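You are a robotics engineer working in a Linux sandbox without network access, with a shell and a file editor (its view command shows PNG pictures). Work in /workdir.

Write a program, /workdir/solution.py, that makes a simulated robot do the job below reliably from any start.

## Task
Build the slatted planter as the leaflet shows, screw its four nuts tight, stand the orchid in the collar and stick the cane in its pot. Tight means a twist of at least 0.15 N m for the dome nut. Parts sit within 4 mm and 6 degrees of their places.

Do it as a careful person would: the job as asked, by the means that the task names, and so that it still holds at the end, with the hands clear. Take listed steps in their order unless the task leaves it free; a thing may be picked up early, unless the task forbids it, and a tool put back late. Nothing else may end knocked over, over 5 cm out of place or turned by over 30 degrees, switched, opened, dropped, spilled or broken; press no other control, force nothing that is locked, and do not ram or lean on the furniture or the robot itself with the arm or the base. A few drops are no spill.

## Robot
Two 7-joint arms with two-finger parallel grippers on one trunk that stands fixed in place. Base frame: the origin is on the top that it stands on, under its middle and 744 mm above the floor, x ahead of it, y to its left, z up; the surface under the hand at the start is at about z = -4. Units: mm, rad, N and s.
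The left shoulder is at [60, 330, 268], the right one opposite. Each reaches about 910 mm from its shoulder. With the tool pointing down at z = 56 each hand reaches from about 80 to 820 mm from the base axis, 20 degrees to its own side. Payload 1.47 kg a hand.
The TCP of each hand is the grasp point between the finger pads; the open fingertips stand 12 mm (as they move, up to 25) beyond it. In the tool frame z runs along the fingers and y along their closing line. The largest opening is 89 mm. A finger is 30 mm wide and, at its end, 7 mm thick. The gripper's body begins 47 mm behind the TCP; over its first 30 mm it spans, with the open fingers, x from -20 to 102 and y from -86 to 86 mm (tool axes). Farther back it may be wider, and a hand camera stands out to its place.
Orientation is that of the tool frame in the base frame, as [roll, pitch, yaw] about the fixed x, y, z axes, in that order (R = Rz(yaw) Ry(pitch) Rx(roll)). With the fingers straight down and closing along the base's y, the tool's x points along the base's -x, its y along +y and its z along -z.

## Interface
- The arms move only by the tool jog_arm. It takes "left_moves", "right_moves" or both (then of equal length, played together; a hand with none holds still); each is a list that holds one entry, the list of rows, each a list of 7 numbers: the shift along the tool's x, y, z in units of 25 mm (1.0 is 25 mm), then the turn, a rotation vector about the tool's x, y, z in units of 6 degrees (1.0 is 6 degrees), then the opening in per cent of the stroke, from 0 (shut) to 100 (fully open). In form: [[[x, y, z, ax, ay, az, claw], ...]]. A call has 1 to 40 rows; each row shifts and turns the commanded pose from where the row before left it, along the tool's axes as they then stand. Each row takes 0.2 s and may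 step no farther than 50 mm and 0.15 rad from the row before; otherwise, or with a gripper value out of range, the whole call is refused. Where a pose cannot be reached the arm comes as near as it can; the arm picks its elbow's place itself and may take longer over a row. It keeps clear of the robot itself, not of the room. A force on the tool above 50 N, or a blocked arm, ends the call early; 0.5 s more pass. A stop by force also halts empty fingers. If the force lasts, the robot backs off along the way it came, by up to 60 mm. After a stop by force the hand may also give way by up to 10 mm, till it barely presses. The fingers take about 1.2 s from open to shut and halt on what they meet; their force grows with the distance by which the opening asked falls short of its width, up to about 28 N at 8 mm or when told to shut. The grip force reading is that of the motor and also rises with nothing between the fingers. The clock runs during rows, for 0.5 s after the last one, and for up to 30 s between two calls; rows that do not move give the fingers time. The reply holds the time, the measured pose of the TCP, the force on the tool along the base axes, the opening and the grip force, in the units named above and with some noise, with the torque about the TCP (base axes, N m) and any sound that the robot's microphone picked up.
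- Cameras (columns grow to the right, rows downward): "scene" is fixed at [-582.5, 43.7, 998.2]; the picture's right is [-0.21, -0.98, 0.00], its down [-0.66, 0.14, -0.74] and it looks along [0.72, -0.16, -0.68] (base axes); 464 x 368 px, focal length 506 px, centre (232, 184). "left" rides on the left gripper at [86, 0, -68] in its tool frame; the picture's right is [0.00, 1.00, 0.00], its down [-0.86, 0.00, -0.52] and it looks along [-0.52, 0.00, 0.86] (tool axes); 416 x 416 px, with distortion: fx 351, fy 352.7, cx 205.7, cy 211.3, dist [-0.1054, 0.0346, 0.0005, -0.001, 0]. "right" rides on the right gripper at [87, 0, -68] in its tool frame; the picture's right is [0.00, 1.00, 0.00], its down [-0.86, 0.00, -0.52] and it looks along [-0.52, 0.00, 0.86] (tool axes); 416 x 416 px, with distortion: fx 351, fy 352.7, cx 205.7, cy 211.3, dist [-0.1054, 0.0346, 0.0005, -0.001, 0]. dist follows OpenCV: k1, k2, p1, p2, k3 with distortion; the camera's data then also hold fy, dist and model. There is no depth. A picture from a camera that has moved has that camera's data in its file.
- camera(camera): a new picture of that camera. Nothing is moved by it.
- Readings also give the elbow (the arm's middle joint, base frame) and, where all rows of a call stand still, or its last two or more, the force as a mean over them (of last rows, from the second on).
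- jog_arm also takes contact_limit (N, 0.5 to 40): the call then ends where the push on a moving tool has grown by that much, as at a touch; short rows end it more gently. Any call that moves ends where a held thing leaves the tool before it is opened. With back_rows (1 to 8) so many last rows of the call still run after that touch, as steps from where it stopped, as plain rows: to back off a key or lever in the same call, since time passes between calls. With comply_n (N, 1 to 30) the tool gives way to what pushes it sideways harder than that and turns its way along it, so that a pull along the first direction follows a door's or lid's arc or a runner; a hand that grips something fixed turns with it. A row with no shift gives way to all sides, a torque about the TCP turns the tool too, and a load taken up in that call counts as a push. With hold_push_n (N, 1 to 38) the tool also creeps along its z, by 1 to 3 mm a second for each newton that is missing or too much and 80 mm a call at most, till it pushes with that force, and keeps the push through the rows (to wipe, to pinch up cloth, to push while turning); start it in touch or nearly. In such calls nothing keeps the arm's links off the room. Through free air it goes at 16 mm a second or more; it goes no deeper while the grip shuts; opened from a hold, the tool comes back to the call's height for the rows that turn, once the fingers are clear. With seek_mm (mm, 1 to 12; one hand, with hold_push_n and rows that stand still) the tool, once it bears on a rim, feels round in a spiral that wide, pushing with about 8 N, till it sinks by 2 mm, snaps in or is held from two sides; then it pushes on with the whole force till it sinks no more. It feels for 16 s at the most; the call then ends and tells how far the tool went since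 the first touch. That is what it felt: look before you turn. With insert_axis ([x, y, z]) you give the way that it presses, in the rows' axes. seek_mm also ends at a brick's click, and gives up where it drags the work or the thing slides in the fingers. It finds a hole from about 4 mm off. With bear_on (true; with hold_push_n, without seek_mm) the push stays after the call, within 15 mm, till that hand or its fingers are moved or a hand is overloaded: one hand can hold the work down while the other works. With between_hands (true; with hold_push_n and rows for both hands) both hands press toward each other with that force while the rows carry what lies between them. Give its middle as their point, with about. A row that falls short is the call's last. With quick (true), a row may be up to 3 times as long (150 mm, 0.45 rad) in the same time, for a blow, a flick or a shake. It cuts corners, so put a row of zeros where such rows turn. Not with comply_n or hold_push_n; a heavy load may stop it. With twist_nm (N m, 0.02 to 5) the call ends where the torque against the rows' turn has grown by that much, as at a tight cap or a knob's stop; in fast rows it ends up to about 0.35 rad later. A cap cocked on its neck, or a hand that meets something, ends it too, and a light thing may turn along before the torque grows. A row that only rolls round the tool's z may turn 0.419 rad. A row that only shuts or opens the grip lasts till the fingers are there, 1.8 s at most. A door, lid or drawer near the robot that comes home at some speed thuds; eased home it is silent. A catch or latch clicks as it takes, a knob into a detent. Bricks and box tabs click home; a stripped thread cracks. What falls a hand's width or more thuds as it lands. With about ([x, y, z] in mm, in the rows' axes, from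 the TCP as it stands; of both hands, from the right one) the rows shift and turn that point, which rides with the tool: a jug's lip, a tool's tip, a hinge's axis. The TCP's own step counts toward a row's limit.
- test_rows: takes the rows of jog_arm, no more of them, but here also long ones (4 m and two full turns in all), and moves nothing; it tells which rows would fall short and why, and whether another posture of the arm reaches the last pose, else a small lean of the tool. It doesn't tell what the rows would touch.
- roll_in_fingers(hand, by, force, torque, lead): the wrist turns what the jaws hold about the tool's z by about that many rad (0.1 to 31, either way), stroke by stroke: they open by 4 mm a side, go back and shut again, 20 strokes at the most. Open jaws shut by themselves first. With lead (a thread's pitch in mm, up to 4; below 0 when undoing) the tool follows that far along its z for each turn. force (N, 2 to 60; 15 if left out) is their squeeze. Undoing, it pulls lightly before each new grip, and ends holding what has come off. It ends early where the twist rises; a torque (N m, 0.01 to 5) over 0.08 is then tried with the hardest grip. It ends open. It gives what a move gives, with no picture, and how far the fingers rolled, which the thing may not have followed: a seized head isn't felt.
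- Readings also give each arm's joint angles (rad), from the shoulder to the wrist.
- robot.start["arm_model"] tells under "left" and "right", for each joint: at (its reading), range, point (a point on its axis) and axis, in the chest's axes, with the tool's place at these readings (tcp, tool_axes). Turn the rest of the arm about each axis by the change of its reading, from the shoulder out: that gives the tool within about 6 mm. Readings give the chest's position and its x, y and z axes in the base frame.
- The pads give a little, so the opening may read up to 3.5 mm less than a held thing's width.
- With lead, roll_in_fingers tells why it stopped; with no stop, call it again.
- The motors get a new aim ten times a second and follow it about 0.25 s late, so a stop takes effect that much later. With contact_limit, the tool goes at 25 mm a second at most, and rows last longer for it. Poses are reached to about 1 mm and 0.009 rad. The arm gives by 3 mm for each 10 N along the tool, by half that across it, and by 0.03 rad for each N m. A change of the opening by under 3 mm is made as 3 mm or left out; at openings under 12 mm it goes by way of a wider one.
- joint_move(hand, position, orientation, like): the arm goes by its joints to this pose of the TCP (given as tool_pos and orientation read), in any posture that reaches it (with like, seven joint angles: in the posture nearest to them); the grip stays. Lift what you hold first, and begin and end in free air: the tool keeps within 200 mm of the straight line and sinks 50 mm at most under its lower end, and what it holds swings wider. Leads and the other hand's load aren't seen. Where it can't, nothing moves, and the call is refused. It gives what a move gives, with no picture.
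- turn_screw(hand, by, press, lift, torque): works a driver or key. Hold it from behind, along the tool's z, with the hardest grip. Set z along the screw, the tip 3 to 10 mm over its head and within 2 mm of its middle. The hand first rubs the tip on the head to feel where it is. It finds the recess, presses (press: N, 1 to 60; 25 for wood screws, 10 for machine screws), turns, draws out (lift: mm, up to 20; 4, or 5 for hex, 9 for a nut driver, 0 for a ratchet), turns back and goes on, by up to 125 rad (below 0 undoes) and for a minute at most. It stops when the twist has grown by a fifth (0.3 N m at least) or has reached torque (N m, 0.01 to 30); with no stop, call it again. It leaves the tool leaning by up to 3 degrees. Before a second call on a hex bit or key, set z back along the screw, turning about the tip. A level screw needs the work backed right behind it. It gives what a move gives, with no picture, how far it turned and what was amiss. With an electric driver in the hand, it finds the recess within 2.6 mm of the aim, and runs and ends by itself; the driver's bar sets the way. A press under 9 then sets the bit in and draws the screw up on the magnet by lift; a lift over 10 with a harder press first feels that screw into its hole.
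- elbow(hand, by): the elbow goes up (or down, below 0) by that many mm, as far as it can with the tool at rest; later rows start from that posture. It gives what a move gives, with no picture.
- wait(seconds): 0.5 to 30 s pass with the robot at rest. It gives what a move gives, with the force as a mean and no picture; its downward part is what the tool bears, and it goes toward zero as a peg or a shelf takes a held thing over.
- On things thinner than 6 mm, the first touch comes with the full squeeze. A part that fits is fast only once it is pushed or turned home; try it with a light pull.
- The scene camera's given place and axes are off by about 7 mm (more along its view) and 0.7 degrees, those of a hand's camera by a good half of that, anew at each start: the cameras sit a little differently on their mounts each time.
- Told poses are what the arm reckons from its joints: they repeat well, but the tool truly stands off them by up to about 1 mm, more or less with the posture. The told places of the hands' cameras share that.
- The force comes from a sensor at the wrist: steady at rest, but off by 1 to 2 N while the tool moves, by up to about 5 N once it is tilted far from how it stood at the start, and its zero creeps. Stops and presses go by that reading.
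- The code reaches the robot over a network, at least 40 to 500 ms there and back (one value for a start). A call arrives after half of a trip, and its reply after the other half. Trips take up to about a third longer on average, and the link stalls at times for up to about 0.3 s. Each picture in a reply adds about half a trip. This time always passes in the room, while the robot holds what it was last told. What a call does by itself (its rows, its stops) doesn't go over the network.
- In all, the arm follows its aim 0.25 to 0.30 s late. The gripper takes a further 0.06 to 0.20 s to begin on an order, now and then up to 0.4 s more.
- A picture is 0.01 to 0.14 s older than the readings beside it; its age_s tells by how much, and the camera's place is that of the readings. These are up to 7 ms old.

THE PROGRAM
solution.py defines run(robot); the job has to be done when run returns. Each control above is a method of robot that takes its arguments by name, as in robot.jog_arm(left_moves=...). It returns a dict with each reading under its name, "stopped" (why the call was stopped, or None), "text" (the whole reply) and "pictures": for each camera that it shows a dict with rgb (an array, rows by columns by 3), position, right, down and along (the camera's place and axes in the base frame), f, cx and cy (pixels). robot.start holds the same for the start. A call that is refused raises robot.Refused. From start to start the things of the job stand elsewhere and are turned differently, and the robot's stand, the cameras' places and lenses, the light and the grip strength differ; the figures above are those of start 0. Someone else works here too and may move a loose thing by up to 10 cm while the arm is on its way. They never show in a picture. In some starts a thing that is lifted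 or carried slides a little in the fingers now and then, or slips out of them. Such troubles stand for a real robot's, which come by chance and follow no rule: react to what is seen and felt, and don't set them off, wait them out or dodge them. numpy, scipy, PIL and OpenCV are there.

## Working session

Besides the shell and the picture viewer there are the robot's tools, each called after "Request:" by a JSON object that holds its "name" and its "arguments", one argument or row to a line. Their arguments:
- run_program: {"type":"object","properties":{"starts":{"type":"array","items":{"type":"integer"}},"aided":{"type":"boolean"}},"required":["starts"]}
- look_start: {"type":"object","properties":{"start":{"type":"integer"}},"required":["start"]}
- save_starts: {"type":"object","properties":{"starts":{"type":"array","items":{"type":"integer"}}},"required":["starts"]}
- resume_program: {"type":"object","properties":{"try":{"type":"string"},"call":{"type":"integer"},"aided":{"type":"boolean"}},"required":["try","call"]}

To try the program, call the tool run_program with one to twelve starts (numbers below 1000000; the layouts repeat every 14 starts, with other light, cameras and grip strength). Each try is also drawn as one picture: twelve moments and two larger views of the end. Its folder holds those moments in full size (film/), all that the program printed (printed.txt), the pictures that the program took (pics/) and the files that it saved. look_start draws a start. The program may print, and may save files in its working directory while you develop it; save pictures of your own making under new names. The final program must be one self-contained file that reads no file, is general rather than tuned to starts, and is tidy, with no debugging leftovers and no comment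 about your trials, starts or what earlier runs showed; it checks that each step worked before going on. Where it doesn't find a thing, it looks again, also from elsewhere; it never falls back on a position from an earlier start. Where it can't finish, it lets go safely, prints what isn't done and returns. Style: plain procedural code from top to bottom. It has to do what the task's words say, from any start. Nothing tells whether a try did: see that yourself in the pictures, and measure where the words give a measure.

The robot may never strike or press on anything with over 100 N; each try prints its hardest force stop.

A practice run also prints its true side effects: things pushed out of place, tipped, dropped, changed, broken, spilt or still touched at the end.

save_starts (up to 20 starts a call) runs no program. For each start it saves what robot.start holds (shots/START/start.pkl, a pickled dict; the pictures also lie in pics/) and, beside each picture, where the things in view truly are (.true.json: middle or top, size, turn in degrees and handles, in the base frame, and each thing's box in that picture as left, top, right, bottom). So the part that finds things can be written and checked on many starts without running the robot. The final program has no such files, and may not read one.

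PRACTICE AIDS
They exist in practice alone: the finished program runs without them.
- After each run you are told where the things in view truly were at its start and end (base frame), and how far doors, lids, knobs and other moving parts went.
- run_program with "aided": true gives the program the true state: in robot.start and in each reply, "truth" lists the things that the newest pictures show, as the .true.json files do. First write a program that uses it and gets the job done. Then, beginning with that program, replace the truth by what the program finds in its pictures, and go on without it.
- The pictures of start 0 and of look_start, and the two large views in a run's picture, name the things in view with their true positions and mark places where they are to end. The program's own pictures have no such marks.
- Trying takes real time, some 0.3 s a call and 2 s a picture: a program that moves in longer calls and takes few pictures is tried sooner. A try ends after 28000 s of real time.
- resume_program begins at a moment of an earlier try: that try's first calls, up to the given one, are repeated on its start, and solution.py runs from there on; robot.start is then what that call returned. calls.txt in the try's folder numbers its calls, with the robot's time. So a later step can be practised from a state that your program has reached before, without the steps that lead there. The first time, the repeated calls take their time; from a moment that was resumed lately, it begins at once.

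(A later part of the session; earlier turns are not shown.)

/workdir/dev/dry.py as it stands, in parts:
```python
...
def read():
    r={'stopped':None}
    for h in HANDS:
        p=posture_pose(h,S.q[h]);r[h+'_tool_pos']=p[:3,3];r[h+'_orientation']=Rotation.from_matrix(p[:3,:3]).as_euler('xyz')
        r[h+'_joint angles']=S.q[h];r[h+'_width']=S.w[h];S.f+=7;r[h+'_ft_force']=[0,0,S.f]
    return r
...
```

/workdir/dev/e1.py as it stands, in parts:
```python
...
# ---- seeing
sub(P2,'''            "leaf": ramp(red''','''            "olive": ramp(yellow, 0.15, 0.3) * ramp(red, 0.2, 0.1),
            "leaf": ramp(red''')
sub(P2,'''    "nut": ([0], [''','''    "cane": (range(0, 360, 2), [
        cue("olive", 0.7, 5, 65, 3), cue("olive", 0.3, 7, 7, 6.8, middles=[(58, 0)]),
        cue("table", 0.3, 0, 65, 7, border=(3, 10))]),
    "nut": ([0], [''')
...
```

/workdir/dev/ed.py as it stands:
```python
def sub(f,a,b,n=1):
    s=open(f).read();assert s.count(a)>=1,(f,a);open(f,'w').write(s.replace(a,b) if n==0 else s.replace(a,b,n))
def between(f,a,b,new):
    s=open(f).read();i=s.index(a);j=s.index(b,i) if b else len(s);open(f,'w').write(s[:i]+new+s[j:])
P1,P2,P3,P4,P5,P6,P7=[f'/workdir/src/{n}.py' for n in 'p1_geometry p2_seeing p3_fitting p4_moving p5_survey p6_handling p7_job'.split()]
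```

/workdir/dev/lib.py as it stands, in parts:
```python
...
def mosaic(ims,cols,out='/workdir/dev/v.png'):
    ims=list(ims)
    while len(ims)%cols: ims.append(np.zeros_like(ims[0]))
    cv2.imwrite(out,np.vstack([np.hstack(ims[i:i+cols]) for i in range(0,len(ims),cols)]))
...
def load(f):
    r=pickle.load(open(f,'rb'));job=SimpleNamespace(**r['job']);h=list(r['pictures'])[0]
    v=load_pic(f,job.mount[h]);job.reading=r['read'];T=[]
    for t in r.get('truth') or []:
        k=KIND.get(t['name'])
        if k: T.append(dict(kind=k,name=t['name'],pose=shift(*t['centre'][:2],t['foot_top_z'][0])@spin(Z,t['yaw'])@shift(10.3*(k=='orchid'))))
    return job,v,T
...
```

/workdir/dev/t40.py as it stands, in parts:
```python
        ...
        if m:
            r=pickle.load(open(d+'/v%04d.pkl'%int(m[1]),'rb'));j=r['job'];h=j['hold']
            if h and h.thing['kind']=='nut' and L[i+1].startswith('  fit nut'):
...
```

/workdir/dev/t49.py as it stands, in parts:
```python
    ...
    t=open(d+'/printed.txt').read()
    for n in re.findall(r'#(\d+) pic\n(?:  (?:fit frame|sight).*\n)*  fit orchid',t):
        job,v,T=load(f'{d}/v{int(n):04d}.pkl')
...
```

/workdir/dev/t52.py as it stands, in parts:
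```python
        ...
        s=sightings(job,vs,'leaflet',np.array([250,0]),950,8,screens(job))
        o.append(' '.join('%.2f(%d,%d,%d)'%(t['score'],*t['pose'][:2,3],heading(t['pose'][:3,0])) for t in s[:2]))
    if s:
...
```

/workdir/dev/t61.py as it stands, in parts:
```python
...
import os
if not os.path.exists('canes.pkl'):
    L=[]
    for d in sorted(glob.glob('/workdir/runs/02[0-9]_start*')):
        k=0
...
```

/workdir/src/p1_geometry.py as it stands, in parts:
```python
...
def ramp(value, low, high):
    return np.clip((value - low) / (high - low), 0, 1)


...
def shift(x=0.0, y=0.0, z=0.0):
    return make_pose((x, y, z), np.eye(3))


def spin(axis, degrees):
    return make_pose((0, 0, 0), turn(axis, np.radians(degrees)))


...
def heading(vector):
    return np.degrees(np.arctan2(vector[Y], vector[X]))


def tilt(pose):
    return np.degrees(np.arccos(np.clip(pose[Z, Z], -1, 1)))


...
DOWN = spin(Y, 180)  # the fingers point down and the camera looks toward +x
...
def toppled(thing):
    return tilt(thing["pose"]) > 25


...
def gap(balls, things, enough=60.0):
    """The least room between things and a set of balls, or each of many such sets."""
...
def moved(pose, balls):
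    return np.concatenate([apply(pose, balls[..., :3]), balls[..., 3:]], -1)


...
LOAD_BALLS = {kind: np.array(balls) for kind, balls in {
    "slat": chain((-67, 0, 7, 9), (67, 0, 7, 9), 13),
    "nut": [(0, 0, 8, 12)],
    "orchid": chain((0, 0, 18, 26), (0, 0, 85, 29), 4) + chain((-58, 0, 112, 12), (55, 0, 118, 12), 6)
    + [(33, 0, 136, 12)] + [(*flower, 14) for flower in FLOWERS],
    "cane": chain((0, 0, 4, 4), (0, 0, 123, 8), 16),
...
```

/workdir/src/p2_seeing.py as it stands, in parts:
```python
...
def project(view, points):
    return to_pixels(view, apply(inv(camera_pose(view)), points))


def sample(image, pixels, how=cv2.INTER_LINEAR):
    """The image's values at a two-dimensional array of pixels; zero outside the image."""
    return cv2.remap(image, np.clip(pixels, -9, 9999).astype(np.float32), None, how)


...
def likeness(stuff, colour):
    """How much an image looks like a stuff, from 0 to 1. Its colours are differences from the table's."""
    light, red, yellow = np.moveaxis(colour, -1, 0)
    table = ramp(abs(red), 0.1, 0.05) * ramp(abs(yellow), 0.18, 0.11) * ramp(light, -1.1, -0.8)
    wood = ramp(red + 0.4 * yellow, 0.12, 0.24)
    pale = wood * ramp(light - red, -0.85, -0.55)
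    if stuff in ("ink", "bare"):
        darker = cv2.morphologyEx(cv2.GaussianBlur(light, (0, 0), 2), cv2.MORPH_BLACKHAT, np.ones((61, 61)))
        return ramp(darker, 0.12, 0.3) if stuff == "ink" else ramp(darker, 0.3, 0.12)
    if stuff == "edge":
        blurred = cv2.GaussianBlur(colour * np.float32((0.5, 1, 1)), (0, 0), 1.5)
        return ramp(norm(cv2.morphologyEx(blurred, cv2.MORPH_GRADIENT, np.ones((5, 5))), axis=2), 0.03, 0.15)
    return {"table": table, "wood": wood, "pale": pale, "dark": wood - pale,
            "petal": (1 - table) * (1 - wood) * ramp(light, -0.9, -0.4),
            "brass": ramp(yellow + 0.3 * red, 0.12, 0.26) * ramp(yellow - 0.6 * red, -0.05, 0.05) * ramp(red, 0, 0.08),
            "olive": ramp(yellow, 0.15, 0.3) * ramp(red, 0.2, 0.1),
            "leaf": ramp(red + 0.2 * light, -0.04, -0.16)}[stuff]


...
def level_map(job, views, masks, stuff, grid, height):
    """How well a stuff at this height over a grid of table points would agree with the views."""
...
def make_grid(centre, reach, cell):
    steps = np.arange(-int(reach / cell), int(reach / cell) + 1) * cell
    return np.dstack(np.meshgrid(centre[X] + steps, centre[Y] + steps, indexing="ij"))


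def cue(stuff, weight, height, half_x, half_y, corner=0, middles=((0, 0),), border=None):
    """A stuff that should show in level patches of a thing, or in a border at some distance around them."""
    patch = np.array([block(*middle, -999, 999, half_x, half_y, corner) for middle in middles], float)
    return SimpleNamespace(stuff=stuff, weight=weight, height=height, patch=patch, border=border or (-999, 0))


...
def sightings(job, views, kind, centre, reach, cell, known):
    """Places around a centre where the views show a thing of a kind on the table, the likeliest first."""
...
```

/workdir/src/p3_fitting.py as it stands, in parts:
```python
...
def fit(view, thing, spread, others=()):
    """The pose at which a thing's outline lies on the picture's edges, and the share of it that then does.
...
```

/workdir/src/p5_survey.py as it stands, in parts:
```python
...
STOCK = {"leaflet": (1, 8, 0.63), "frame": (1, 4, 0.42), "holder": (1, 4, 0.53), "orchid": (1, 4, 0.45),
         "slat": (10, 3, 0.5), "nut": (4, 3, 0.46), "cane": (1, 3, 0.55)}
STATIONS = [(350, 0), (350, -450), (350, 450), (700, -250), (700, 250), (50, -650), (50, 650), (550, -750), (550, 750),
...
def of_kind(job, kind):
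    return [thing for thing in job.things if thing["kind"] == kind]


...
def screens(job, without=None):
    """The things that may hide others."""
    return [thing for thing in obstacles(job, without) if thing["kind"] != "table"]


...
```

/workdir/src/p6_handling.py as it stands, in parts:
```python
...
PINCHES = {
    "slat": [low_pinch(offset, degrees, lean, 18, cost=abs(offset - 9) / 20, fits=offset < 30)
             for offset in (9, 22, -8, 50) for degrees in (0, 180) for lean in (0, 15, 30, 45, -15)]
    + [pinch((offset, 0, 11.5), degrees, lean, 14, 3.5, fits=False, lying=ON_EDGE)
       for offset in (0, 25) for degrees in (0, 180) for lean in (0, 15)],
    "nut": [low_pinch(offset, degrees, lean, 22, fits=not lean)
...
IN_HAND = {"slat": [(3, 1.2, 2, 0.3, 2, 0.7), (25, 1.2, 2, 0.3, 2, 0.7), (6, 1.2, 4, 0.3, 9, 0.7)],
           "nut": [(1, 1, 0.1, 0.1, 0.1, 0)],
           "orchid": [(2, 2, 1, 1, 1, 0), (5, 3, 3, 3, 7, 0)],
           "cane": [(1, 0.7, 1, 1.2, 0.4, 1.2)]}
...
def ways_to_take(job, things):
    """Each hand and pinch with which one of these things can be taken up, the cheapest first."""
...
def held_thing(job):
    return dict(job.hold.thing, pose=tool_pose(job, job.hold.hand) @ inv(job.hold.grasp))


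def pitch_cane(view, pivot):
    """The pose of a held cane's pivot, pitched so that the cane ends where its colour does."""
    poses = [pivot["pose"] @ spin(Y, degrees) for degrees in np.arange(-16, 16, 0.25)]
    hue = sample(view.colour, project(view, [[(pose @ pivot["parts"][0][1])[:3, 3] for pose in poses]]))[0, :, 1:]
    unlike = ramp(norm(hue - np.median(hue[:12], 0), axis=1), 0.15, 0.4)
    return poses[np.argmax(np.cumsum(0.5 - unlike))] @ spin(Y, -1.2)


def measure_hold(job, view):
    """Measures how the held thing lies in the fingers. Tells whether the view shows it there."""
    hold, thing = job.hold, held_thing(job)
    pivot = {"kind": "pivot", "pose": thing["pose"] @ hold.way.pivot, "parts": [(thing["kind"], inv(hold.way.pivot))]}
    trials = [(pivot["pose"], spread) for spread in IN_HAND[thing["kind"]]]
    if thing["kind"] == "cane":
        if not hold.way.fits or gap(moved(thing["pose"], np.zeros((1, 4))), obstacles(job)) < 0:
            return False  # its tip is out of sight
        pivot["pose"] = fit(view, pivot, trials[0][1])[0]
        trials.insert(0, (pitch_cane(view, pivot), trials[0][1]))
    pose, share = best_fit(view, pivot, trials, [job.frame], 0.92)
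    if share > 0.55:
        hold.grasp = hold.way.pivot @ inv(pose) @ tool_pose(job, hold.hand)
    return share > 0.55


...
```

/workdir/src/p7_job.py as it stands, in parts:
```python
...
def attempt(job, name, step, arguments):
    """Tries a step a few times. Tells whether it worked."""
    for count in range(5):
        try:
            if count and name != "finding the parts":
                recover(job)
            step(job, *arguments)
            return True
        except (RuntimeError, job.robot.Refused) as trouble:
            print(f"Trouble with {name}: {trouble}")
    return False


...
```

Request:
{"name": "run_program", "arguments": {
  "starts": [40,41,42,43,45,46,49,50],
  "aided": true
}}

```text
start 40: the program ran to its end; ended at 657 s after 251 calls; force stops 0; side effects: none; picture: runs/025_start40/film.png
truly, at the start (base frame, mm): planter frame middle [291.0, -83.0, 45.0], turned 158.0 degrees; dark slat middle [251.0, 49.0, -1.0], turned 2.0 degrees; dark slat middle [262.0, 98.0, -1.0], turned 6.0 degrees; pale slat middle [389.0, -207.0, -1.0], turned 7.0 degrees; pale slat middle [342.0, -520.0, -1.0], turned -147.0 degrees; dark slat middle [293.0, 155.0, -1.0], turned -174.0 degrees; dark slat middle [260.0, 201.0, -1.0], turned 3.0 degrees; pale slat middle [204.0, -245.0, -1.0], turned -17.0 degrees; pale slat middle [217.0, -364.0, -1.0], turned 7.0 degrees; dark slat middle [344.0, 274.0, -1.0], turned -170.0 degrees; dark slat middle [369.0, 409.0, -1.0], turned 40.0 degrees; potted orchid middle [500.0, -372.0, 95.0], turned 164.0 degrees; orchid cane middle [286.0, -430.0, 61.0], turned -75.0 degrees; dome nut middle [362.0, -259.0, 1.0], turned 143.0 degrees; dome nut middle [387.0, 66.0, 1.0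], turned -179.0 degrees; dome nut middle [487.0, 311.0, 1.0], turned -21.0 degrees
truly, at the end (base frame, mm): planter frame middle [291.0, -83.0, 45.0], turned 158.0 degrees; dark slat middle [251.0, 49.0, -1.0], turned 2.0 degrees; dark slat middle [245.0, 93.0, -1.0], turned 5.0 degrees; pale slat middle [389.0, -207.0, -1.0], turned 7.0 degrees; pale slat middle [342.0, -520.0, -1.0], turned -147.0 degrees; dark slat middle [292.0, 158.0, -1.0], turned -174.0 degrees; dark slat middle [260.0, 201.0, -1.0], turned 3.0 degrees; pale slat middle [217.0, -364.0, -1.0], turned 7.0 degrees; dark slat middle [344.0, 274.0, -1.0], turned -170.0 degrees; dark slat middle [369.0, 409.0, -1.0], turned 40.0 degrees; potted orchid middle [283.0, -79.0, 121.0], turned -22.0 degrees; orchid cane middle [291.0, -83.0, 147.0], turned 114.0 degrees; dome nut middle [289.0, 130.0, 3.0], turned -132.0 degrees; dome nut middle [554.0, 340.0, 1.0], turned -173.0 degrees; dome nut middle [487.0, 311.0, 1.0], turned -21.0 degrees; dome nut middle [451.0, -85.0, 1.0], turned -171.0 degrees

start 41: the program ran to its end; ended at 1372 s after 579 calls; force stops 0; side effects: none; picture: runs/025_start41/film.png
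truly, at the start (base frame, mm): planter frame middle [351.0, 247.0, 45.0], turned -92.0 degrees; dark slat middle [329.0, 369.0, -1.0], turned -6.0 degrees; dark slat middle [327.0, 421.0, -1.0], turned -4.0 degrees; pale slat middle [438.0, 45.0, -1.0], turned 22.0 degrees; pale slat middle [172.0, 229.0, -1.0], turned -81.0 degrees; dark slat middle [423.0, 657.0, -1.0], turned -65.0 degrees; dark slat middle [369.0, 526.0, -1.0], turned 4.0 degrees; pale slat middle [334.0, -39.0, -1.0], turned -3.0 degrees; dark slat middle [353.0, 481.0, -1.0], turned -4.0 degrees; dark slat middle [248.0, 620.0, -1.0], turned -100.0 degrees; potted orchid middle [553.0, -62.0, 95.0], turned 11.0 degrees; orchid cane middle [387.0, -127.0, 61.0], turned -84.0 degrees; dome nut middle [470.0, 220.0, 1.0], turned -91.0 degrees; dome nut middle [529.0, 523.0, 1.0], turned 35.0 degrees; dome nut middle [483.0, 280.0, 1.0], turned -128.0 degrees; dome nut middle [446.0, 359.0, 1.0], turned 102.0 degrees
truly, at the end (base frame, mm):

start 42: the program ran to its end; ended at 1707 s after 587 calls; force stops 0; side effects: none; picture: runs/025_start42/film.png
truly, at the start (base frame, mm): planter frame middle [486.0, -164.0, 49.0], turned -51.0 degrees; dark slat middle [375.0, -366.0, 3.0], turned -36.0 degrees; dark slat middle [383.0, -76.0, 3.0], turned 54.0 degrees; pale slat middle [526.0, -286.0, 3.0], turned 45.0 degrees; pale slat middle [575.0, -302.0, 3.0], turned 49.0 degrees; dark slat middle [410.0, 71.0, 3.0], turned -43.0 degrees; dark slat middle [206.0, 164.0, 3.0], turned -126.0 degrees; pale slat middle [553.0, -468.0, 3.0], turned 48.0 degrees; pale slat middle [617.0, -526.0, 3.0], turned 36.0 degrees; dark slat middle [264.0, -76.0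, 3.0], turned 30.0 degrees; dark slat middle [101.0, -62.0, 3.0], turned 38.0 degrees; potted orchid middle [793.0, -323.0, 99.0], turned -6.0 degrees; orchid cane middle [755.0, -454.0, 65.0], turned -53.0 degrees; dome nut middle [204.0, -236.0, 5.0], turned 156.0 degrees; dome nut middle [126.0, 172.0, 5.0], turned -82.0 degrees; dome nut middle [349.0, 70.0, 5.0], turned -63.0 degrees
truly, at the end (base frame, mm): planter frame middle [486.0, -164.0, 49.0], turned -51.0 degrees; dark slat middle [317.0, -465.0, 3.0], turned 2.0 degrees; dark slat middle [383.0, -76.0, 3.0], turned 54.0 degrees; pale slat middle [526.0, -286.0, 3.0], turned 45.0 degrees; pale slat middle [575.0, -302.0, 3.0], turned 49.0 degrees; dark slat middle [410.0, 71.0, 3.0], turned -43.0 degrees; dark slat middle [204.0, 165.0, 3.0], turned -127.0 degrees; pale slat middle [553.0, -468.0, 3.0], turned 48.0 degrees; pale slat middle [617.0, -526.0, 3.0], turned 36.0 degrees; dark slat middle [264.0, -76.0, 3.0], turned 30.0 degrees; dark slat middle [101.0, -62.0, 3.0], turned 38.0 degrees; potted orchid middle [481.0, -157.0, 125.0], turned -51.0 degrees; orchid cane middle [260.0, 96.0, 1.0], turned 50.0 degrees; dome nut middle [320.0, 41.0, 5.0], turned 157.0 degrees; dome nut middle [126.0, 172.0, 5.0], turned -82.0 degrees; dome nut middle [202.0, 40.0, 5.0], turned -158.0 degrees

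start 43: the program ran to its end; ended at 514 s after 233 calls; force stops 0; side effects: none; picture: runs/025_start43/film.png
truly, at the start (base frame, mm): planter frame middle [359.0, -211.0, 50.0], turned -119.0 degrees; dark slat middle [142.0, -187.0, 4.0], turned -144.0 degrees; dark slat middle [174.0, -56.0, 4.0], turned -45.0 degrees; pale slat middle [275.0, -333.0, 4.0], turned -4.0 degrees; pale slat middle [358.0, -392.0, 4.0], turned 164.0 degrees; dark slat middle [347.0, 89.0, 4.0], turned -41.0 degrees; dark slat middle [490.0, 249.0, 4.0], turned -74.0 degrees; pale slat middle [424.0, -637.0, 4.0], turned 9.0 degrees; pale slat middle [264.0, -485.0, 4.0], turned -6.0 degrees; dark slat middle [578.0, 75.0, 4.0], turned -131.0 degrees; dark slat middle [322.0, 178.0, 4.0], turned 170.0 degrees; potted orchid middle [432.0, -517.0, 100.0], turned 167.0 degrees; orchid cane middle [208.0, -585.0, 66.0], turned -65.0 degrees; dome nut middle [399.0, -74.0, 6.0], turned 7.0 degrees; dome nut middle [236.0, 275.0, 6.0], turned -88.0 degrees; dome nut middle [206.0, 162.0, 6.0], turned 11.0 degrees
truly, at the end (base frame, mm):

start 45: the program ran to its end; ended at 687 s after 326 calls; force stops 0; side effects: none; picture: runs/025_start45/film.png
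truly, at the start (base frame, mm): planter frame middle [429.0, -153.0, 44.0], turned 175.0 degrees; dark slat middle [213.0, 51.0, -2.0], turned 131.0 degrees; dark slat middle [242.0, -82.0, -2.0], turned 133.0 degrees; pale slat middle [210.0, -158.0, -2.0], turned -8.0 degrees; pale slat middle [371.0, -331.0, -2.0], turned -14.0 degrees; dark slat middle [239.0, 202.0, -2.0], turned -81.0 degrees; dark slat middle [440.0, 137.0, -2.0], turned 168.0 degrees; pale slat middle [214.0, -206.0, -2.0], turned 161.0 degrees; pale slat middle [183.0, -404.0, -2.0], turned -11.0 degrees; dark slat middle [548.0, 24.0, -2.0], turned -106.0 degrees; dark slat middle [293.0, 389.0, -2.0], turned -26.0 degrees; potted orchid middle [480.0, -510.0, 94.0], turned 62.0 degrees; orchid cane middle [343.0, -528.0, 60.0], turned -89.0 degrees; dome nut middle [623.0, 147.0, 0.0], turned 96.0 degrees; dome nut middle [444.0, 22.0, 0.0], turned -171.0 degrees; dome nut middle [519.0, 208.0, 0.0], turned -83.0 degrees
truly, at the end (base frame, mm):

start 46: the program ran to its end; ended at 961 s after 393 calls; force stops 0; side effects: none; picture: runs/025_start46/film.png
truly, at the start (base frame, mm): planter frame middle [544.0, -59.0, 44.0], turned 115.0 degrees; dark slat middle [335.0, -119.0, -2.0], turned 162.0 degrees; dark slat middle [481.0, 124.0, -2.0], turned 136.0 degrees; pale slat middle [739.0, 230.0, -2.0], turned 102.0 degrees; pale slat middle [670.0, -7.0, -2.0], turned 100.0 degrees; dark slat middle [250.0, 87.0, -2.0], turned 98.0 degrees; dark slat middle [218.0, 245.0, -2.0], turned -118.0 degrees; pale slat middle [634.0, 171.0, -2.0], turned -79.0 degrees; pale slat middle [813.0, -10.0, -2.0], turned -105.0 degrees; dark slat middle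 [111.0, -90.0, -2.0], turned 110.0 degrees; dark slat middle [189.0, -9.0, -2.0], turned 88.0 degrees; potted orchid middle [844.0, 320.0, 94.0], turned 41.0 degrees; orchid cane middle [874.0, 201.0, 60.0], turned 27.0 degrees; dome nut middle [190.0, 139.0, 0.0], turned 0.0 degrees; dome nut middle [528.0, 241.0, 0.0], turned 164.0 degrees; dome nut middle [373.0, 136.0, 0.0], turned 54.0 degrees
truly, at the end (base frame, mm): planter frame middle [544.0, -59.0, 44.0], turned 115.0 degrees; dark slat middle [338.0, -115.0, -2.0], turned 158.0 degrees; dark slat middle [481.0, 124.0, -2.0], turned 136.0 degrees; pale slat middle [739.0, 230.0, -2.0], turned 102.0 degrees; pale slat middle [670.0, -7.0, -2.0], turned 100.0 degrees; dark slat middle [250.0, 87.0, -2.0], turned 98.0 degrees; dark slat middle [218.0, 245.0, -2.0], turned -118.0 degrees; pale slat middle [634.0, 171.0, -2.0], turned -79.0 degrees; pale slat middle [813.0, -10.0, -2.0], turned -105.0 degrees; dark slat middle [111.0, -90.0, -2.0], turned 110.0 degrees; dark slat middle [249.0, -174.0, -2.0], turned 49.0 degrees; potted orchid middle [548.0, -66.0, 120.0], turned 114.0 degrees; orchid cane middle [546.0, -57.0, 146.0], turned -50.0 degrees; dome nut middle [362.0, 116.0, 0.0], turned 132.0 degrees; dome nut middle [528.0, 241.0, 0.0], turned 164.0 degrees; dome nut middle [267.0, -110.0, 1.0], turned -129.0 degrees

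start 49: the program ran to its end; ended at 495 s after 226 calls; force stops 0; side effects: none; picture: runs/025_start49/film.png
truly, at the start (base frame, mm): planter frame middle [332.0, -203.0, 51.0], turned 0.0 degrees; dark slat middle [205.0, -6.0, 5.0], turned -27.0 degrees; dark slat middle [291.0, 50.0, 5.0], turned -2.0 degrees; pale slat middle [192.0, -142.0, 5.0], turned 83.0 degrees; pale slat middle [243.0, -302.0, 5.0], turned -6.0 degrees; dark slat middle [314.0, 325.0, 5.0], turned 174.0 degrees; dark slat middle [426.0, -86.0, 5.0], turned -23.0 degrees; pale slat middle [222.0, -340.0, 5.0], turned -5.0 degrees; pale slat middle [218.0, -428.0, 5.0], turned -24.0 degrees; dark slat middle [519.0, 168.0, 5.0], turned -34.0 degrees; dark slat middle [204.0, 285.0, 5.0], turned 159.0 degrees; potted orchid middle [446.0, -465.0, 101.0], turned 55.0 degrees; orchid cane middle [189.0, -514.0, 67.0], turned -114.0 degrees; dome nut middle [276.0, 129.0, 7.0], turned 44.0 degrees; dome nut middle [464.0, 258.0, 7.0], turned -163.0 degrees; dome nut middle [611.0, 85.0, 7.0], turned 83.0 degrees
truly, at the end (base frame, mm): planter frame middle [332.0, -203.0, 51.0], turned 0.0 degrees; dark slat middle [205.0, -6.0, 5.0], turned -27.0 degrees; dark slat middle [291.0, 50.0, 5.0], turned -2.0 degrees; pale slat middle [192.0, -142.0, 5.0], turned 83.0 degrees; pale slat middle [243.0, -302.0, 5.0], turned -6.0 degrees; dark slat middle [314.0, 325.0, 5.0], turned 174.0 degrees; dark slat middle [426.0, -87.0, 5.0], turned -22.0 degrees; pale slat middle [222.0, -340.0, 5.0], turned -5.0 degrees; pale slat middle [356.0, -41.0, 5.0], turned -5.0 degrees; dark slat middle [519.0, 168.0, 5.0], turned -34.0 degrees; dark slat middle [204.0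, 285.0, 5.0], turned 159.0 degrees; potted orchid middle [323.0, -202.0, 127.0], turned 1.0 degrees; orchid cane middle [332.0, -202.0, 153.0], turned 105.0 degrees; dome nut middle [276.0, 129.0, 7.0], turned 44.0 degrees; dome nut middle [464.0, 258.0, 7.0], turned -163.0 degrees; dome nut middle [611.0, 85.0, 7.0], turned 83.0 degrees

start 50: the program ran to its end; ended at 813 s after 336 calls; force stops 0; side effects: none; picture: runs/025_start50/film.png
truly, at the start (base frame, mm): planter frame middle [467.0, -45.0, 46.0], turned 158.0 degrees; dark slat middle [190.0, 140.0, 0.0], turned -35.0 degrees; dark slat middle [372.0, 144.0, 0.0], turned -103.0 degrees; pale slat middle [247.0, -138.0, 0.0], turned -178.0 degrees; pale slat middle [475.0, -253.0, 0.0], turned 36.0 degrees; dark slat middle [236.0, -22.0, 0.0], turned -76.0 degrees; dark slat middle [256.0, 383.0, 0.0], turned 112.0 degrees; pale slat middle [343.0, -514.0, 0.0], turned 13.0 degrees; pale slat middle [207.0, -320.0, 0.0], turned -55.0 degrees; dark slat middle [557.0, 282.0, 0.0], turned 95.0 degrees; dark slat middle [449.0, 368.0, 0.0], turned -178.0 degrees; potted orchid middle [526.0, -403.0, 96.0], turned -166.0 degrees; orchid cane middle [324.0, -397.0, 62.0], turned -84.0 degrees; dome nut middle [309.0, 38.0, 2.0], turned 85.0 degrees; dome nut middle [325.0, -51.0, 2.0], turned 53.0 degrees; dome nut middle [337.0, 422.0, 2.0], turned -101.0 degrees
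truly, at the end (base frame, mm): planter frame middle [467.0, -45.0, 46.0], turned 158.0 degrees; dark slat middle [190.0, 140.0, 0.0], turned -35.0 degrees; dark slat middle [372.0, 144.0, 0.0], turned -103.0 degrees; pale slat middle [247.0, -138.0, 0.0], turned -178.0 degrees; pale slat middle [475.0, -253.0, 0.0], turned 36.0 degrees; dark slat middle [236.0, -22.0, 0.0], turned -76.0 degrees; dark slat middle [322.0, -239.0, 0.0], turned -45.0 degrees; pale slat middle [343.0, -514.0, 0.0], turned 13.0 degrees; pale slat middle [207.0, -320.0, 0.0], turned -55.0 degrees; potted orchid middle [460.0, -42.0, 122.0], turned -23.0 degrees; orchid cane middle [470.0, -45.0, 148.0], turned 140.0 degrees; dome nut middle [309.0, 38.0, 2.0], turned 85.0 degrees; dome nut middle [202.0, 201.0, 2.0], turned -154.0 degrees
```

```bash
cd /workdir; for d in runs/025_start*; do echo "== $d"; grep -E "^(VERDICT|Trouble|STOCK|CRASH|SABOTAGE|Not done|The planter)" $d/printed.txt | sed -e 's/\.[0-9]//g; s/VERDICT //; s/Trouble with//' -e "s/'[a-z]*': 0,* *//g" | cut -c1-90 | uniq -c | sed 's/^ *1 //' | head -16; done
```

```text
== runs/025_start40
slat (225 341 -8 h75 t0) [([226, 342, -1], -104, 180)]
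slat (245 92 -8 h5 t0) [([245, 93, -1], 5, 0)]
nut (554 339 -8 h-0 t0) [([554, 340, 1], -173, 0)]
nut (282 135 2 h-30 t90) [([289, 130, 3], -132, 90)]
STOCK {}
The planter is finished.
== runs/025_start41
slat (444 -202 -8 h-1 t0) []
nut (324 16 2 h90 t90) []
nut (597 -281 -8 h-0 t0) []
nut (274 130 2 h-60 t90) []
nut (240 -236 -8 h0 t0) []
STOCK {}
 the cane: the cane is not where it was seen
slat (444 -202 -8 h-1 t0) []
nut (597 -281 -8 h0 t0) []
nut (240 -236 -8 h0 t0) []
 the cane: the cane could not be fetched
slat (444 -202 -8 h-1 t0) []
nut (597 -281 -8 h-0 t0) []
nut (240 -236 -8 h0 t0) []
 the cane: stopped in row 7 (right hand): the held thing left the tool; the commanded pose
slat (520 -160 -8 h135 t0) []
== runs/025_start42
slat (316 -464 -4 h2 t0) [([317, -465, 3], 2, 180)]
nut (435 225 6 h90 t90) [([431, 232, 7], -146, 90)]
nut (202 40 -4 h-0 t0) [([202, 40, 5], -158, 0)]
nut (240 -125 6 h-120 t90) [([239, -135, 7], 170, 90)]
nut (320 40 -4 h0 t0) [([320, 41, 5], 157, 0)]
STOCK {}
 the cane: the cane is not where it was seen
slat (316 -465 -4 h2 t0) [([317, -465, 3], 2, 180)]
nut (202 40 -4 h0 t0) [([202, 40, 5], -158, 0)]
nut (320 40 -4 h-0 t0) [([320, 41, 5], 157, 0)]
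 the cane: the cane is not where it was seen
slat (317 -464 -4 h2 t0) [([317, -465, 3], 2, 180)]
nut (320 41 -4 h-0 t0) [([320, 41, 5], 157, 0)]
nut (202 40 -4 h-0 t0) [([202, 40, 5], -158, 0)]
 the cane: the cane is not where it was seen
slat (317 -464 -4 h2 t0) [([317, -465, 3], 2, 180)]
== runs/025_start43
slat (301 300 -2 h164 t0) []
nut (364 28 -2 h0 t0) []
STOCK {}
The planter is finished.
== runs/025_start45
slat (508 259 -9 h72 t0) []
nut (403 -2 1 h-150 t90) []
nut (520 403 -9 h0 t0) []
STOCK {}
 the cane: the cane cannot be brought to its place
slat (508 259 -9 h72 t0) []
nut (520 403 -9 h0 t0) []
The planter is finished.
== runs/025_start46
slat (249 -174 -9 h49 t0) [([249, -174, -2], 49, 0)]
nut (367 -25 1 h-60 t90) [([372, -34, 1], 23, 90)]
nut (362 115 -9 h-0 t0) [([362, 116, 0], 132, 0)]
nut (273 -114 1 h150 t90) [([267, -110, 1], -129, 90)]
STOCK {}
 the cane: the cane is not where it was seen
slat (249 -174 -9 h49 t0) [([249, -174, -2], 49, 0)]
nut (362 116 -9 h-0 t0) [([362, 116, 0], 132, 0)]
nut (273 -115 1 h120 t90) [([267, -110, 1], -129, 90)]
The planter is finished.
== runs/025_start49
slat (355 -41 -2 h174 t0) [([356, -41, 5], -5, 180)]
nut (394 -24 -2 h0 t0) []
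STOCK {}
The planter is finished.
== runs/025_start50
slat (301 279 1 h89 t90) [([309, 279, 2], 89, 90)]
slat (321 -239 -7 h133 t0) [([322, -239, 0], -45, 180)]
nut (431 280 -7 h0 t0) [([431, 281, 2], -138, 0)]
nut (306 -318 10 h180 t180) [([306, -318, 2], -89, 180)]
nut (288 240 3 h180 t90) [([280, 241, 4], -89, 90)]
nut (202 201 -7 h-0 t0) [([202, 201, 2], -154, 0)]
STOCK {}
The planter is finished.
```

```bash
cd /workdir; for s in 40 41 42 43 45 46 49 50; do echo "== $s"; grep -E "sightings cane|fit cane" runs/025_start$s/printed.txt | sed -e 's/\[[0-9.]*s\]//; s/  */ /g; s/ d\[/ [/' | cut -c1-110 | sed -n 2,6p; done; awk '/the cane call/{f=1} f' runs/025_start45/printed.txt | grep -m1 -B9 "Trouble" | cut -c1-130
```

```text
== 40
 sightings cane 0.88(382,-282,-1) 0.71(-344,126,2) 0.71(-368,312,-28) 0.71(-389,321,-26) 0.71(-440,345,-22) 0.
 fit cane (315.5 -280.1 -1.8 h-1.2 t90.0) [-0.1 -0.44 -1.49 -1.69 -0. 0. ] share 0.76 
 fit cane (292.1 -83.0 81.4 h-172.1 t0.6) [ 0.27 -0.03 0.16 0.02 0.61 -0. ] share 0.78 
== 41
 sightings cane 0.73(-581,-273,20) 0.73(-590,-276,20) 0.73(-608,-282,20) 0.73(-599,-279,18) 0.73(-557,-126,10)
 fit cane (-638.5 -293.9 -1.8 h-160.2 t90.0) [ 0.22 -0.02 3.85 0.4 0. 0. ] share 0.09 
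 sightings cane 0.73(-581,-303,16) 0.73(-560,-297,-164) 0.73(-593,-306,16) 0.72(-602,-309,16) 0.72(373,-180,2)
 sightings cane 0.73(373,-180,2) 0.72(-257,507,0) 0.70(-419,198,174) 0.70(-437,-384,152) 0.69(-509,-300,140) 0
 fit cane (311.9 -181.6 -2.3 h1.9 t90.0) [ 0.71 0.55 3.83 0.25 -0.01 -0. ] share 0.76 
== 42
 sightings cane 0.71(-467,-450,24) 0.71(-482,-456,24) 0.71(-446,-441,-158) 0.71(-422,-432,-160) 0.71(-431,-435
 fit cane (-522.0 -480.6 2.8 h20.9 t90.0) [-0.25 -5.6 2.35 6.16 -0.01 -0. ] share 0.09 
 sightings cane 0.68(-563,-480,48) 0.68(-548,-414,-69) 0.68(-524,-417,-36) 0.68(-536,-438,20) 0.68(-371,-699,2
 fit cane (-608.3 -524.8 2.7 h49.7 t90.0) [-0.1 3.66 1.44 -3.47 -0. 0. ] share 0.03 
 sightings cane 0.68(-551,-471,50) 0.68(-515,-414,-23) 0.68(-548,-420,-66) 0.68(-374,-702,4) 0.67(-443,-624,-5
== 43
 sightings cane 0.78(292,18,56) 0.66(-518,-336,16) 0.65(-428,-300,-152) 0.65(-440,-306,28) 0.64(-494,-327,18) 
 fit cane (254.2 -37.6 4.1 h55.8 t90.0) [-0.08 0.28 -2.27 0.47 -0. -0. ] share 0.74 
 fit cane (359.4 -209.1 85.9 h-119.0 t0.5) [-0.24 0.08 -0.83 -0.28 -0.44 -0. ] share 0.89 
== 45
 fit cane (340.4 -525.6 -6.6 h0.0 t3.0) [ 0.11 0.12 -0.06 2.01 2.18 0. ] share 0.94 
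 fit cane (341.3 -526.2 -6.6 h-0.1 t4.1) [ 0.24 0.28 -0.03 1.73 -3.71 -0. ] share 0.97 
 fit cane (340.6 -526.5 -7.0 h-0.0 t3.8) [ 0.09 0.3 -0.02 1.6 -3.48 -0. ] share 0.97 
 fit cane (430.5 -153.0 80.5 h25.1 t0.8) [ 0.36 -0.06 -0.37 0.2 0.82 -0. ] share 0.86 
== 46
 sightings cane 0.71(88,-915,84) 0.71(1,-834,-78) 0.71(-257,-783,70) 0.71(-263,-798,70) 0.71(85,-933,84) 0.71(
 fit cane (76.0 -974.9 -2.8 h-91.4 t90.0) [ 0.14 5.69 4.17 -9.21 0. -0. ] share 0.19 
 fit cane (81.2 -979.6 -2.7 h-96.0 t90.0) [ 0. -0.01 -0. 0. 0. -0. ] share 0.00 
 fit cane (81.2 -979.7 -2.7 h-96.0 t90.0) [-0. -0. -0.01 0.01 0. 0. ] share 0.00 
 fit cane (81.2 -979.6 -2.7 h-96.0 t90.0) [-0. -0. 0. -0. 0. 0.] share 0.00 
== 49
 sightings cane 0.84(430,-342,46) 0.75(-137,675,84) 0.75(-140,657,82) 0.74(-131,726,-96) 0.73(-128,753,-96) 0.
 fit cane (384.2 -387.9 3.8 h-134.2 t90.0) [0.1 1.06 0.2 0.39 0. 0. ] share 0.82 
 fit cane (432.5 -6.5 4.1 h45.1 t90.0) [-0.17 0.69 -1.47 -0.18 -0. 0. ] share 0.79 
 fit cane (330.6 -202.0 88.0 h-149.7 t0.2) [-0.1 -0.3 -0. 0.14 -0.12 0. ] share 0.96 
== 50
 sightings cane 0.73(499,-162,16) 0.70(-401,-657,0) 0.69(-404,-402,-174) 0.69(-413,108,-166) 0.69(-416,642,138
 fit cane (434.8 -179.7 -0.6 h15.8 t90.0) [-0. 0.68 -1.63 0.45 -0. -0. ] share 0.67 
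 fit cane (479.2 95.0 -0.4 h90.1 t90.0) [-0.15 0.82 -0. -0.19 -0. 0. ] share 0.83 
 fit cane (469.4 -46.7 82.0 h-142.9 t1.0) [-0.44 -0.21 -0.81 0.01 -0.95 -0. ] share 0.93 
  fit pivot (435.7 -154.0 353.5 h175.7 t13.9) d[-0.14  0.34  0.3  -0.32  0.07  0.12] share 0.77 [0.1s]
  fit pivot (435.7 -153.6 353.2 h175.7 t0.7) d[-0.42  0.71 -0.82  0.24 -0.18  0.25] share 0.74 [0.1s]
  fit frame (428.9 -152.9 -9.1 h175.1 t0.0) d[ 0.18  0.38  0.01  0.   -0.    0.11] share 0.89 [0.5s]
  #228 493s joint r [ 442.2 -146.3  377.9] F [-0.1, -0.2, -0.3] oF-0 M [0.02, 0.0, 0.01] q7 0.021 w 14.0 28.3 q [ 0.44  0.05  0.01
  travel err [-0.01 -0.25  0.14] [0.0s]
  #229 pic
  fit pivot (435.2 -150.5 354.8 h-154.8 t0.4) d[ 1.03 -0.32  0.7   0.23 -0.36 -0.12] share 0.62 [0.1s]
  fit pivot (434.9 -150.1 354.9 h-155.0 t13.9) d[ 0.03 -0.48  0.08 -0.23 -0.04 -0.17] share 0.92 [0.1s]
  fit frame (429.3 -152.9 -9.1 h175.0 t0.0) d[-0.39 -0.08 -0.08  0.   -0.   -0.08] share 0.86 [0.5s]
Trouble with the cane: the cane cannot be brought to its place
```

```bash
cd /workdir/dev; rm canes.pkl; cat > t64.py <<'E'
from lib import *
import os
if not os.path.exists('canes.pkl'):
    L=[]
    for d in sorted(glob.glob('/workdir/runs/02[0-9]_start*')):
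        k=0
        for f in sorted(glob.glob(d+'/v*.pkl'))[-75:]:
            r=pickle.load(open(f,'rb'));h=r['job']['hold']
            if h and h.thing['kind']=='cane' and h.way.fits and r['read'][h.hand+'_width']>4 and k<5 and '20_start32' not in f: L.append(f);k+=1
    pickle.dump(L,open('canes.pkl','wb'))
rows=[];out=[]
for f in pickle.load(open('canes.pkl','rb')):
    job,v,T=load(f);h=job.hold
    if not hasattr(h.way,'pivot'): h.way=min(PINCHES['cane'],key=lambda w:abs(w.grasp-h.way.grasp).max())
    h.grasp=h.way.grasp
    t=held_thing(job)
    pv={"kind": "pivot", "pose": t["pose"] @ h.way.pivot, "parts": [('cane', inv(h.way.pivot))]}
    pv['pose'],s0=fit(v,pv,IN_HAND['cane'][0])
    D=np.arange(-16,16,.25)
    poses=[pv['pose']@spin(Y,d) for d in D]
    tips=project(v,np.array([[(p@shift(y=y)@pv['parts'][0][1])[:3,3] for p in poses] for y in (-1,0,1)]))
    c=sample(v.contrast,tips).mean(0)
    st=np.r_[[0]*3,norm(c[6:]-c[:-6],axis=1),[0]*3]
    k=np.argmax((st>float(sys.argv[1]))&(st>=cv2.dilate(st,np.ones(9)).ravel()))
    out.append((round(st[:max(k-9,1)].max(),2),round(st[k],2)))
    row=np.repeat(sample(v.lens['rgb'],tips)[1:2],9,0)[...,::-1].copy();row=cv2.resize(np.clip(row*1.5,0,255).astype(np.uint8),None,fx=3,fy=1,interpolation=0);row[6:,k*3:k*3+3]=(0,0,255);row[0]=0;rows.append(row)
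o=np.array(out);print(len(o),np.sort(o[:,0])[-12:],np.sort(o[:,1])[:12]);mosaic(rows,2)
E
python3 t64.py 0.5
```

```text
80 [0.44 0.45 0.47 0.48 0.48 0.49 0.49 0.5  0.59 0.64 0.75 0.75] [0.58 0.6  0.61 0.7  0.71 0.85 1.05 1.13 1.23 1.23 1.24 1.27]
```

View /workdir/dev/v.png

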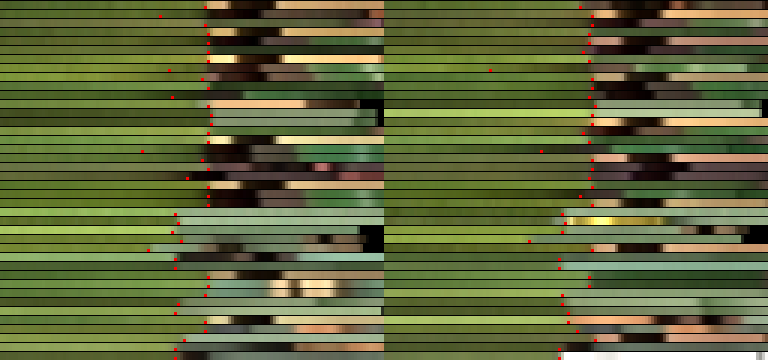

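```bash
cd /workdir/dev; python3 t64.py 0.95; sed -i 's/c=sample(v.contrast,tips).mean(0)/c=sample(v.colour,tips).mean(0)*(.6,1,1)/' t64.py; python3 t64.py 0.2
```

```text
80 [0.49 0.49 0.5  0.58 0.61 0.64 0.67 0.7  0.7  0.75 0.75 0.85] [1.05 1.13 1.21 1.23 1.23 1.24 1.27 1.28 1.3  1.33 1.37 1.42]
80 [0.09 0.09 0.09 0.11 0.12 0.13 0.13 0.15 0.15 0.17 0.19 0.6 ] [0.21 0.24 0.26 0.27 0.27 0.27 0.27 0.3  0.3  0.31 0.32 0.32]
```

View /workdir/dev/v.png

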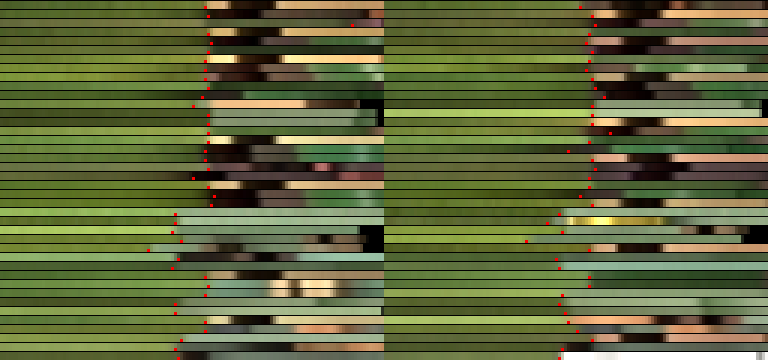

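```bash
cd /workdir/dev; cat > e4.py <<'E'
from ed import *
between(P6,'def pitch_cane(','def measure_hold(','''def pitch_cane(view, pivot):
    """The pose of a held cane's pivot, pitched so that the cane ends at the first edge across it."""
    poses = [pivot["pose"] @ spin(Y, degrees) for degrees in np.arange(-16, 16, 0.25)]
    tips = [[(pose @ shift(y=aside) @ pivot["parts"][0][1])[:3, 3] for pose in poses] for aside in (-1, 0, 1)]
    profile = sample(view.contrast, project(view, tips)).mean(0)
    change = np.pad(norm(profile[6:] - profile[:-6], axis=1), 3)
    return poses[np.argmax((change > 0.9) & (change >= cv2.dilate(change, np.ones(9)).ravel()))] @ spin(Y, -1.2)


''')
sub(P6,'trials.insert(0, (pitch_cane(view, pivot), trials[0][1]))','trials = [(pitch_cane(view, pivot), trials[0][1])]')
sub(P2,'''            "olive": ramp(yellow, 0.15, 0.3) * ramp(red, 0.2, 0.1),
''','')
sub(P2,'''    if stuff == "edge":''','''    if stuff == "olive":
        streak = cv2.morphologyEx(yellow, cv2.MORPH_TOPHAT, np.ones((19, 19)))
        return ramp(np.minimum(streak - 0.04, yellow), 0.08, 0.2) * ramp(red, 0.25, 0.15)
    if stuff == "edge":''')
E
python3 e4.py; cat > t65.py <<'E'
from lib import *
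import re
for d in sorted(glob.glob('/workdir/runs/025_start*')):
    txt=open(d+'/printed.txt').read();a=txt.index('STEP 2 mend');b=txt.index('sightings holder',a)
    N=[int(n) for n in re.findall(r'#(\d+) pic',txt[a:b])]
    job=SimpleNamespace(**pickle.load(open(d+'/state03.pkl','rb'))[0])
    views=[load(d+'/v%04d.pkl'%n)[1] for n in N]
    job.things=[t for t in job.things if t['kind']!='cane']
    S=sightings(job,views,'cane',np.array([250,0]),950,3,screens(job))
    first=[load(f)[1] for f in sorted(glob.glob(d+'/v*.pkl'))[:12]]
    for v in first: v.mount=job.mount[v.hand]
    H=of_kind(job,'holder')[0];grid=make_grid(H['pose'][:2,3],10,1)
    hc=[np.mean([level_map(job,V,[v.free for v in V],'olive',grid,h).max() for h in range(50,130,10)]) for V in (views,first)]
    print(d[-2:],len(views),' '.join('%.2f(%d,%d,%d)'%(t['score'],*t['pose'][:2,3],heading(t['pose'][:3,0])) for t in S[:4]),np.round(hc,2))
E
python3 t65.py
```

```text
40 12 0.93(382,-282,0) 0.70(-488,363,-23) 0.69(-500,-114,-30) 0.68(-527,384,-32) [0.04 1.  ]
41 12 0.85(373,-180,2) 0.77(-188,-714,54) 0.76(-200,-729,52) 0.72(-590,-276,-158) [0.13 0.99]
42 12 0.75(265,93,136) 0.71(-488,-459,24) 0.71(-467,-450,-160) 0.69(-557,-495,32) [0.01 0.94]
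43 14 0.87(292,18,56) 0.76(-509,-333,16) 0.75(-500,-330,16) 0.75(-491,-327,16) [0.   0.99]
45 16 0.71(-503,147,-14) 0.71(-485,141,164) 0.69(-533,153,-12) 0.67(-398,-630,10) [1. 1.]
46 16 0.80(322,222,86) 0.70(163,-900,106) 0.70(-266,-795,74) 0.67(157,-822,59) [0.   0.99]
49 14 0.90(430,-342,46) 0.73(-302,240,-12) 0.72(-311,243,-12) 0.68(-503,-114,12) [0. 1.]
50 13 0.85(499,-162,16) 0.70(-404,-657,0) 0.69(-416,642,138) 0.69(-431,654,-41) [0.   0.94]
```

```bash
cd /workdir/dev; python3 - <<'E'
from ed import *
sub(P2,'cue("table", 0.3, 0, 65, 7, border=(3, 10))','cue("table", 0.7, 0, 60, 7, border=(3, 10))')
sub(P2,'np.minimum(streak - 0.04, yellow), 0.08, 0.2','np.minimum(streak - 0.04, yellow), 0.07, 0.17')
E
python3 t65.py | cut -c1-90; cd ..; awk '/the cane call/{f=1} f' runs/025_start41/printed.txt | grep -E "best_hold|fit cane|STOP|Trouble|w 0.0|w 1[0-9]\.[0-9] " | sed -e 's/\[[0-9.]*s\]//; s/  */ /g; s/M \[.*\] q7//' | cut -c1-125 | uniq | sed -n '1,22p'
```

```text
40 12 0.90(382,-282,0) 0.36(-491,366,-23) [0.05 1.  ]
41 12 0.78(373,-180,2) 0.51(-182,-705,52) 0.51(-200,-729,52) 0.49(-209,-741,50) [0.14 0.99
42 12 0.81(265,93,136) 0.36(-452,-444,-160) 0.36(-488,-459,24) 0.36(-500,-465,26) [0.01 0.
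43 14 0.87(292,18,56) 0.52(-509,-333,18) 0.52(-518,-336,18) 0.52(-500,-330,18) [0.   0.99]
45 16 0.39(-491,144,166) 0.39(-482,141,164) 0.39(-470,138,164) 0.37(-440,132,168) [1. 1.]
46 16 0.85(322,222,86) 0.35(166,-897,106) 0.35(-263,-792,72) [0.   0.99]
49 14 0.90(430,-342,46) 0.41(-299,240,-12) 0.40(-314,243,-12) 0.38(-326,246,-14) [0. 1.]
50 13 0.86(499,-162,16) 0.40(-416,642,138) 0.39(-428,651,-41) 0.36(-404,-657,0) [0.   0.96
 best_hold 4.35 right (-642.1 -295.2 -1.5 h20.0 t90.0) pick 3.82 grasp (-22.6 0.0 136.2 h0.0 t36.0) 
 best_hold 5.85 right (-642.1 -295.2 -1.5 h20.0 t90.0) pick 5.32 grasp (-22.6 0.0 136.2 h0.0 t36.0) 
 best_hold 7.35 right (-642.1 -295.2 -1.5 h20.0 t90.0) pick 6.82 grasp (-22.6 0.0 136.2 h0.0 t36.0) 
 best_hold 8.85 right (-642.1 -295.2 -1.5 h20.0 t90.0) pick 8.32 grasp (-22.6 0.0 136.2 h0.0 t36.0) 
 best_hold 2.97 right (-642.1 -295.2 -1.5 h20.0 t90.0) pick 1.63 grasp (-20.9 0.0 123.0 h180.0 t90.0) 
 best_hold none 
 best_hold 5.69 right (-642.1 -295.2 -1.5 h20.0 t90.0) pick 1.63 grasp (-20.9 0.0 123.0 h180.0 t90.0) 
 best_hold none 
 best_hold 2.97 right (-642.1 -295.2 -1.5 h20.0 t90.0) pick 1.63 grasp (-20.9 0.0 123.0 h180.0 t90.0) 
 best_hold none 
 best_hold 2.98 right (-642.1 -295.2 -1.5 h20.0 t90.0) pick 1.63 grasp (-20.9 0.0 123.0 h180.0 t90.0) 
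 best_hold none 
 best_hold 3.50 right (-642.1 -295.2 -1.5 h20.0 t90.0) pick 1.63 grasp (-20.9 0.0 123.0 h180.0 t90.0) 
 best_hold none 
 best_hold 3.07 right (-642.1 -295.2 -1.5 h20.0 t90.0) pick 1.63 grasp (-20.9 0.0 123.0 h180.0 t90.0) 
 best_hold none 
 best_hold 2.97 right (-642.1 -295.2 -1.5 h20.0 t90.0) pick 1.63 grasp (-20.9 0.0 123.0 h180.0 t90.0) 
 best_hold none 
 best_hold 4.41 right (-642.1 -295.2 -1.5 h20.0 t90.0) pick 1.63 grasp (-20.9 0.0 123.0 h180.0 t90.0) 
 best_hold none 
 best_hold 5.58 right (-642.1 -295.2 -1.5 h20.0 t90.0) pick 1.63 grasp (-20.9 0.0 123.0 h180.0 t90.0) 
 best_hold 6.72 right (200.0 -55.0 -1.5 h-90.0 t90.0) pick 6.19 grasp (-22.6 0.0 136.2 h0.0 t36.0) 
```

```bash
cd /workdir; sed -i 's/"cane": (1, 3, 0.55)/"cane": (1, 3, 0.64)/' src/p5*.py; grep -E "^(Trouble|Not done|The planter)" runs/025_start41/printed.txt | cut -c1-80 | tail -3; grep -m1 -B7 "Trouble with the cane: stopped" runs/025_start41/printed.txt | grep -v "err" | sed -e 's/\[[0-9.]*s\]//; s/  */ /g; s/M \[.*\] q7//' | cut -c1-125; cd dev; cat > t66.py <<'E'
from lib import *
for s in (40,46):
    job=SimpleNamespace(**pickle.load(open(f'/workdir/runs/025_start{s}/state03.pkl','rb'))[0])
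    for t in of_kind(job,'nut'):
        if toppled(t):
            H=ways_to_take(job,[t]);print(s,[(h.hand,round(h.cost,1),round(tilt(t['pose']@h.grasp@DOWN))) for h in H],[(u['kind'],round(gap(moved(t['pose'],LOAD_BALLS['nut']),[u]))) for u in job.things if u is not t and gap(moved(t['pose'],LOAD_BALLS['nut']),[u])<30])
E
python3 t66.py
```

```text
Trouble with the cane: the cane could not be fetched
Trouble with the cane: stopped in row 7 (right hand): the held thing left the to
The planter is finished.
 #453 1107s jog_a r [ 472.4 -176.5 38.3] F [-0.1, -0.3, -1.0] oF0  -2.7 w 30.0 0.1 q 
 #454 1110s jog_a r [ 448.2 -178.1 20.9] F [-0.1, 0.1, -0.5] oF0  -2.695 w 30.0 0.0 q {'contact_limit': 5} 
 #455 1112s jog_a r [ 448.2 -178.1 20.9] F [-0.2, -0.3, 0.0] oF0  -2.69 w 13.7 28.0 q 
 #456 1113s jog_a r [ 447.5 -177.1 75.3] F [-0.1, 0.0, -0.7] oF0  -2.676 w 0.0 18.8 q STOP stopped in row 7 (right hand): the
Trouble with the cane: stopped in row 7 (right hand): the held thing left the tool; the commanded pose is now the measured on
40 [] [('slat', 13), ('slat', 4)]
46 [] [('slat', 3), ('slat', 7)]
```

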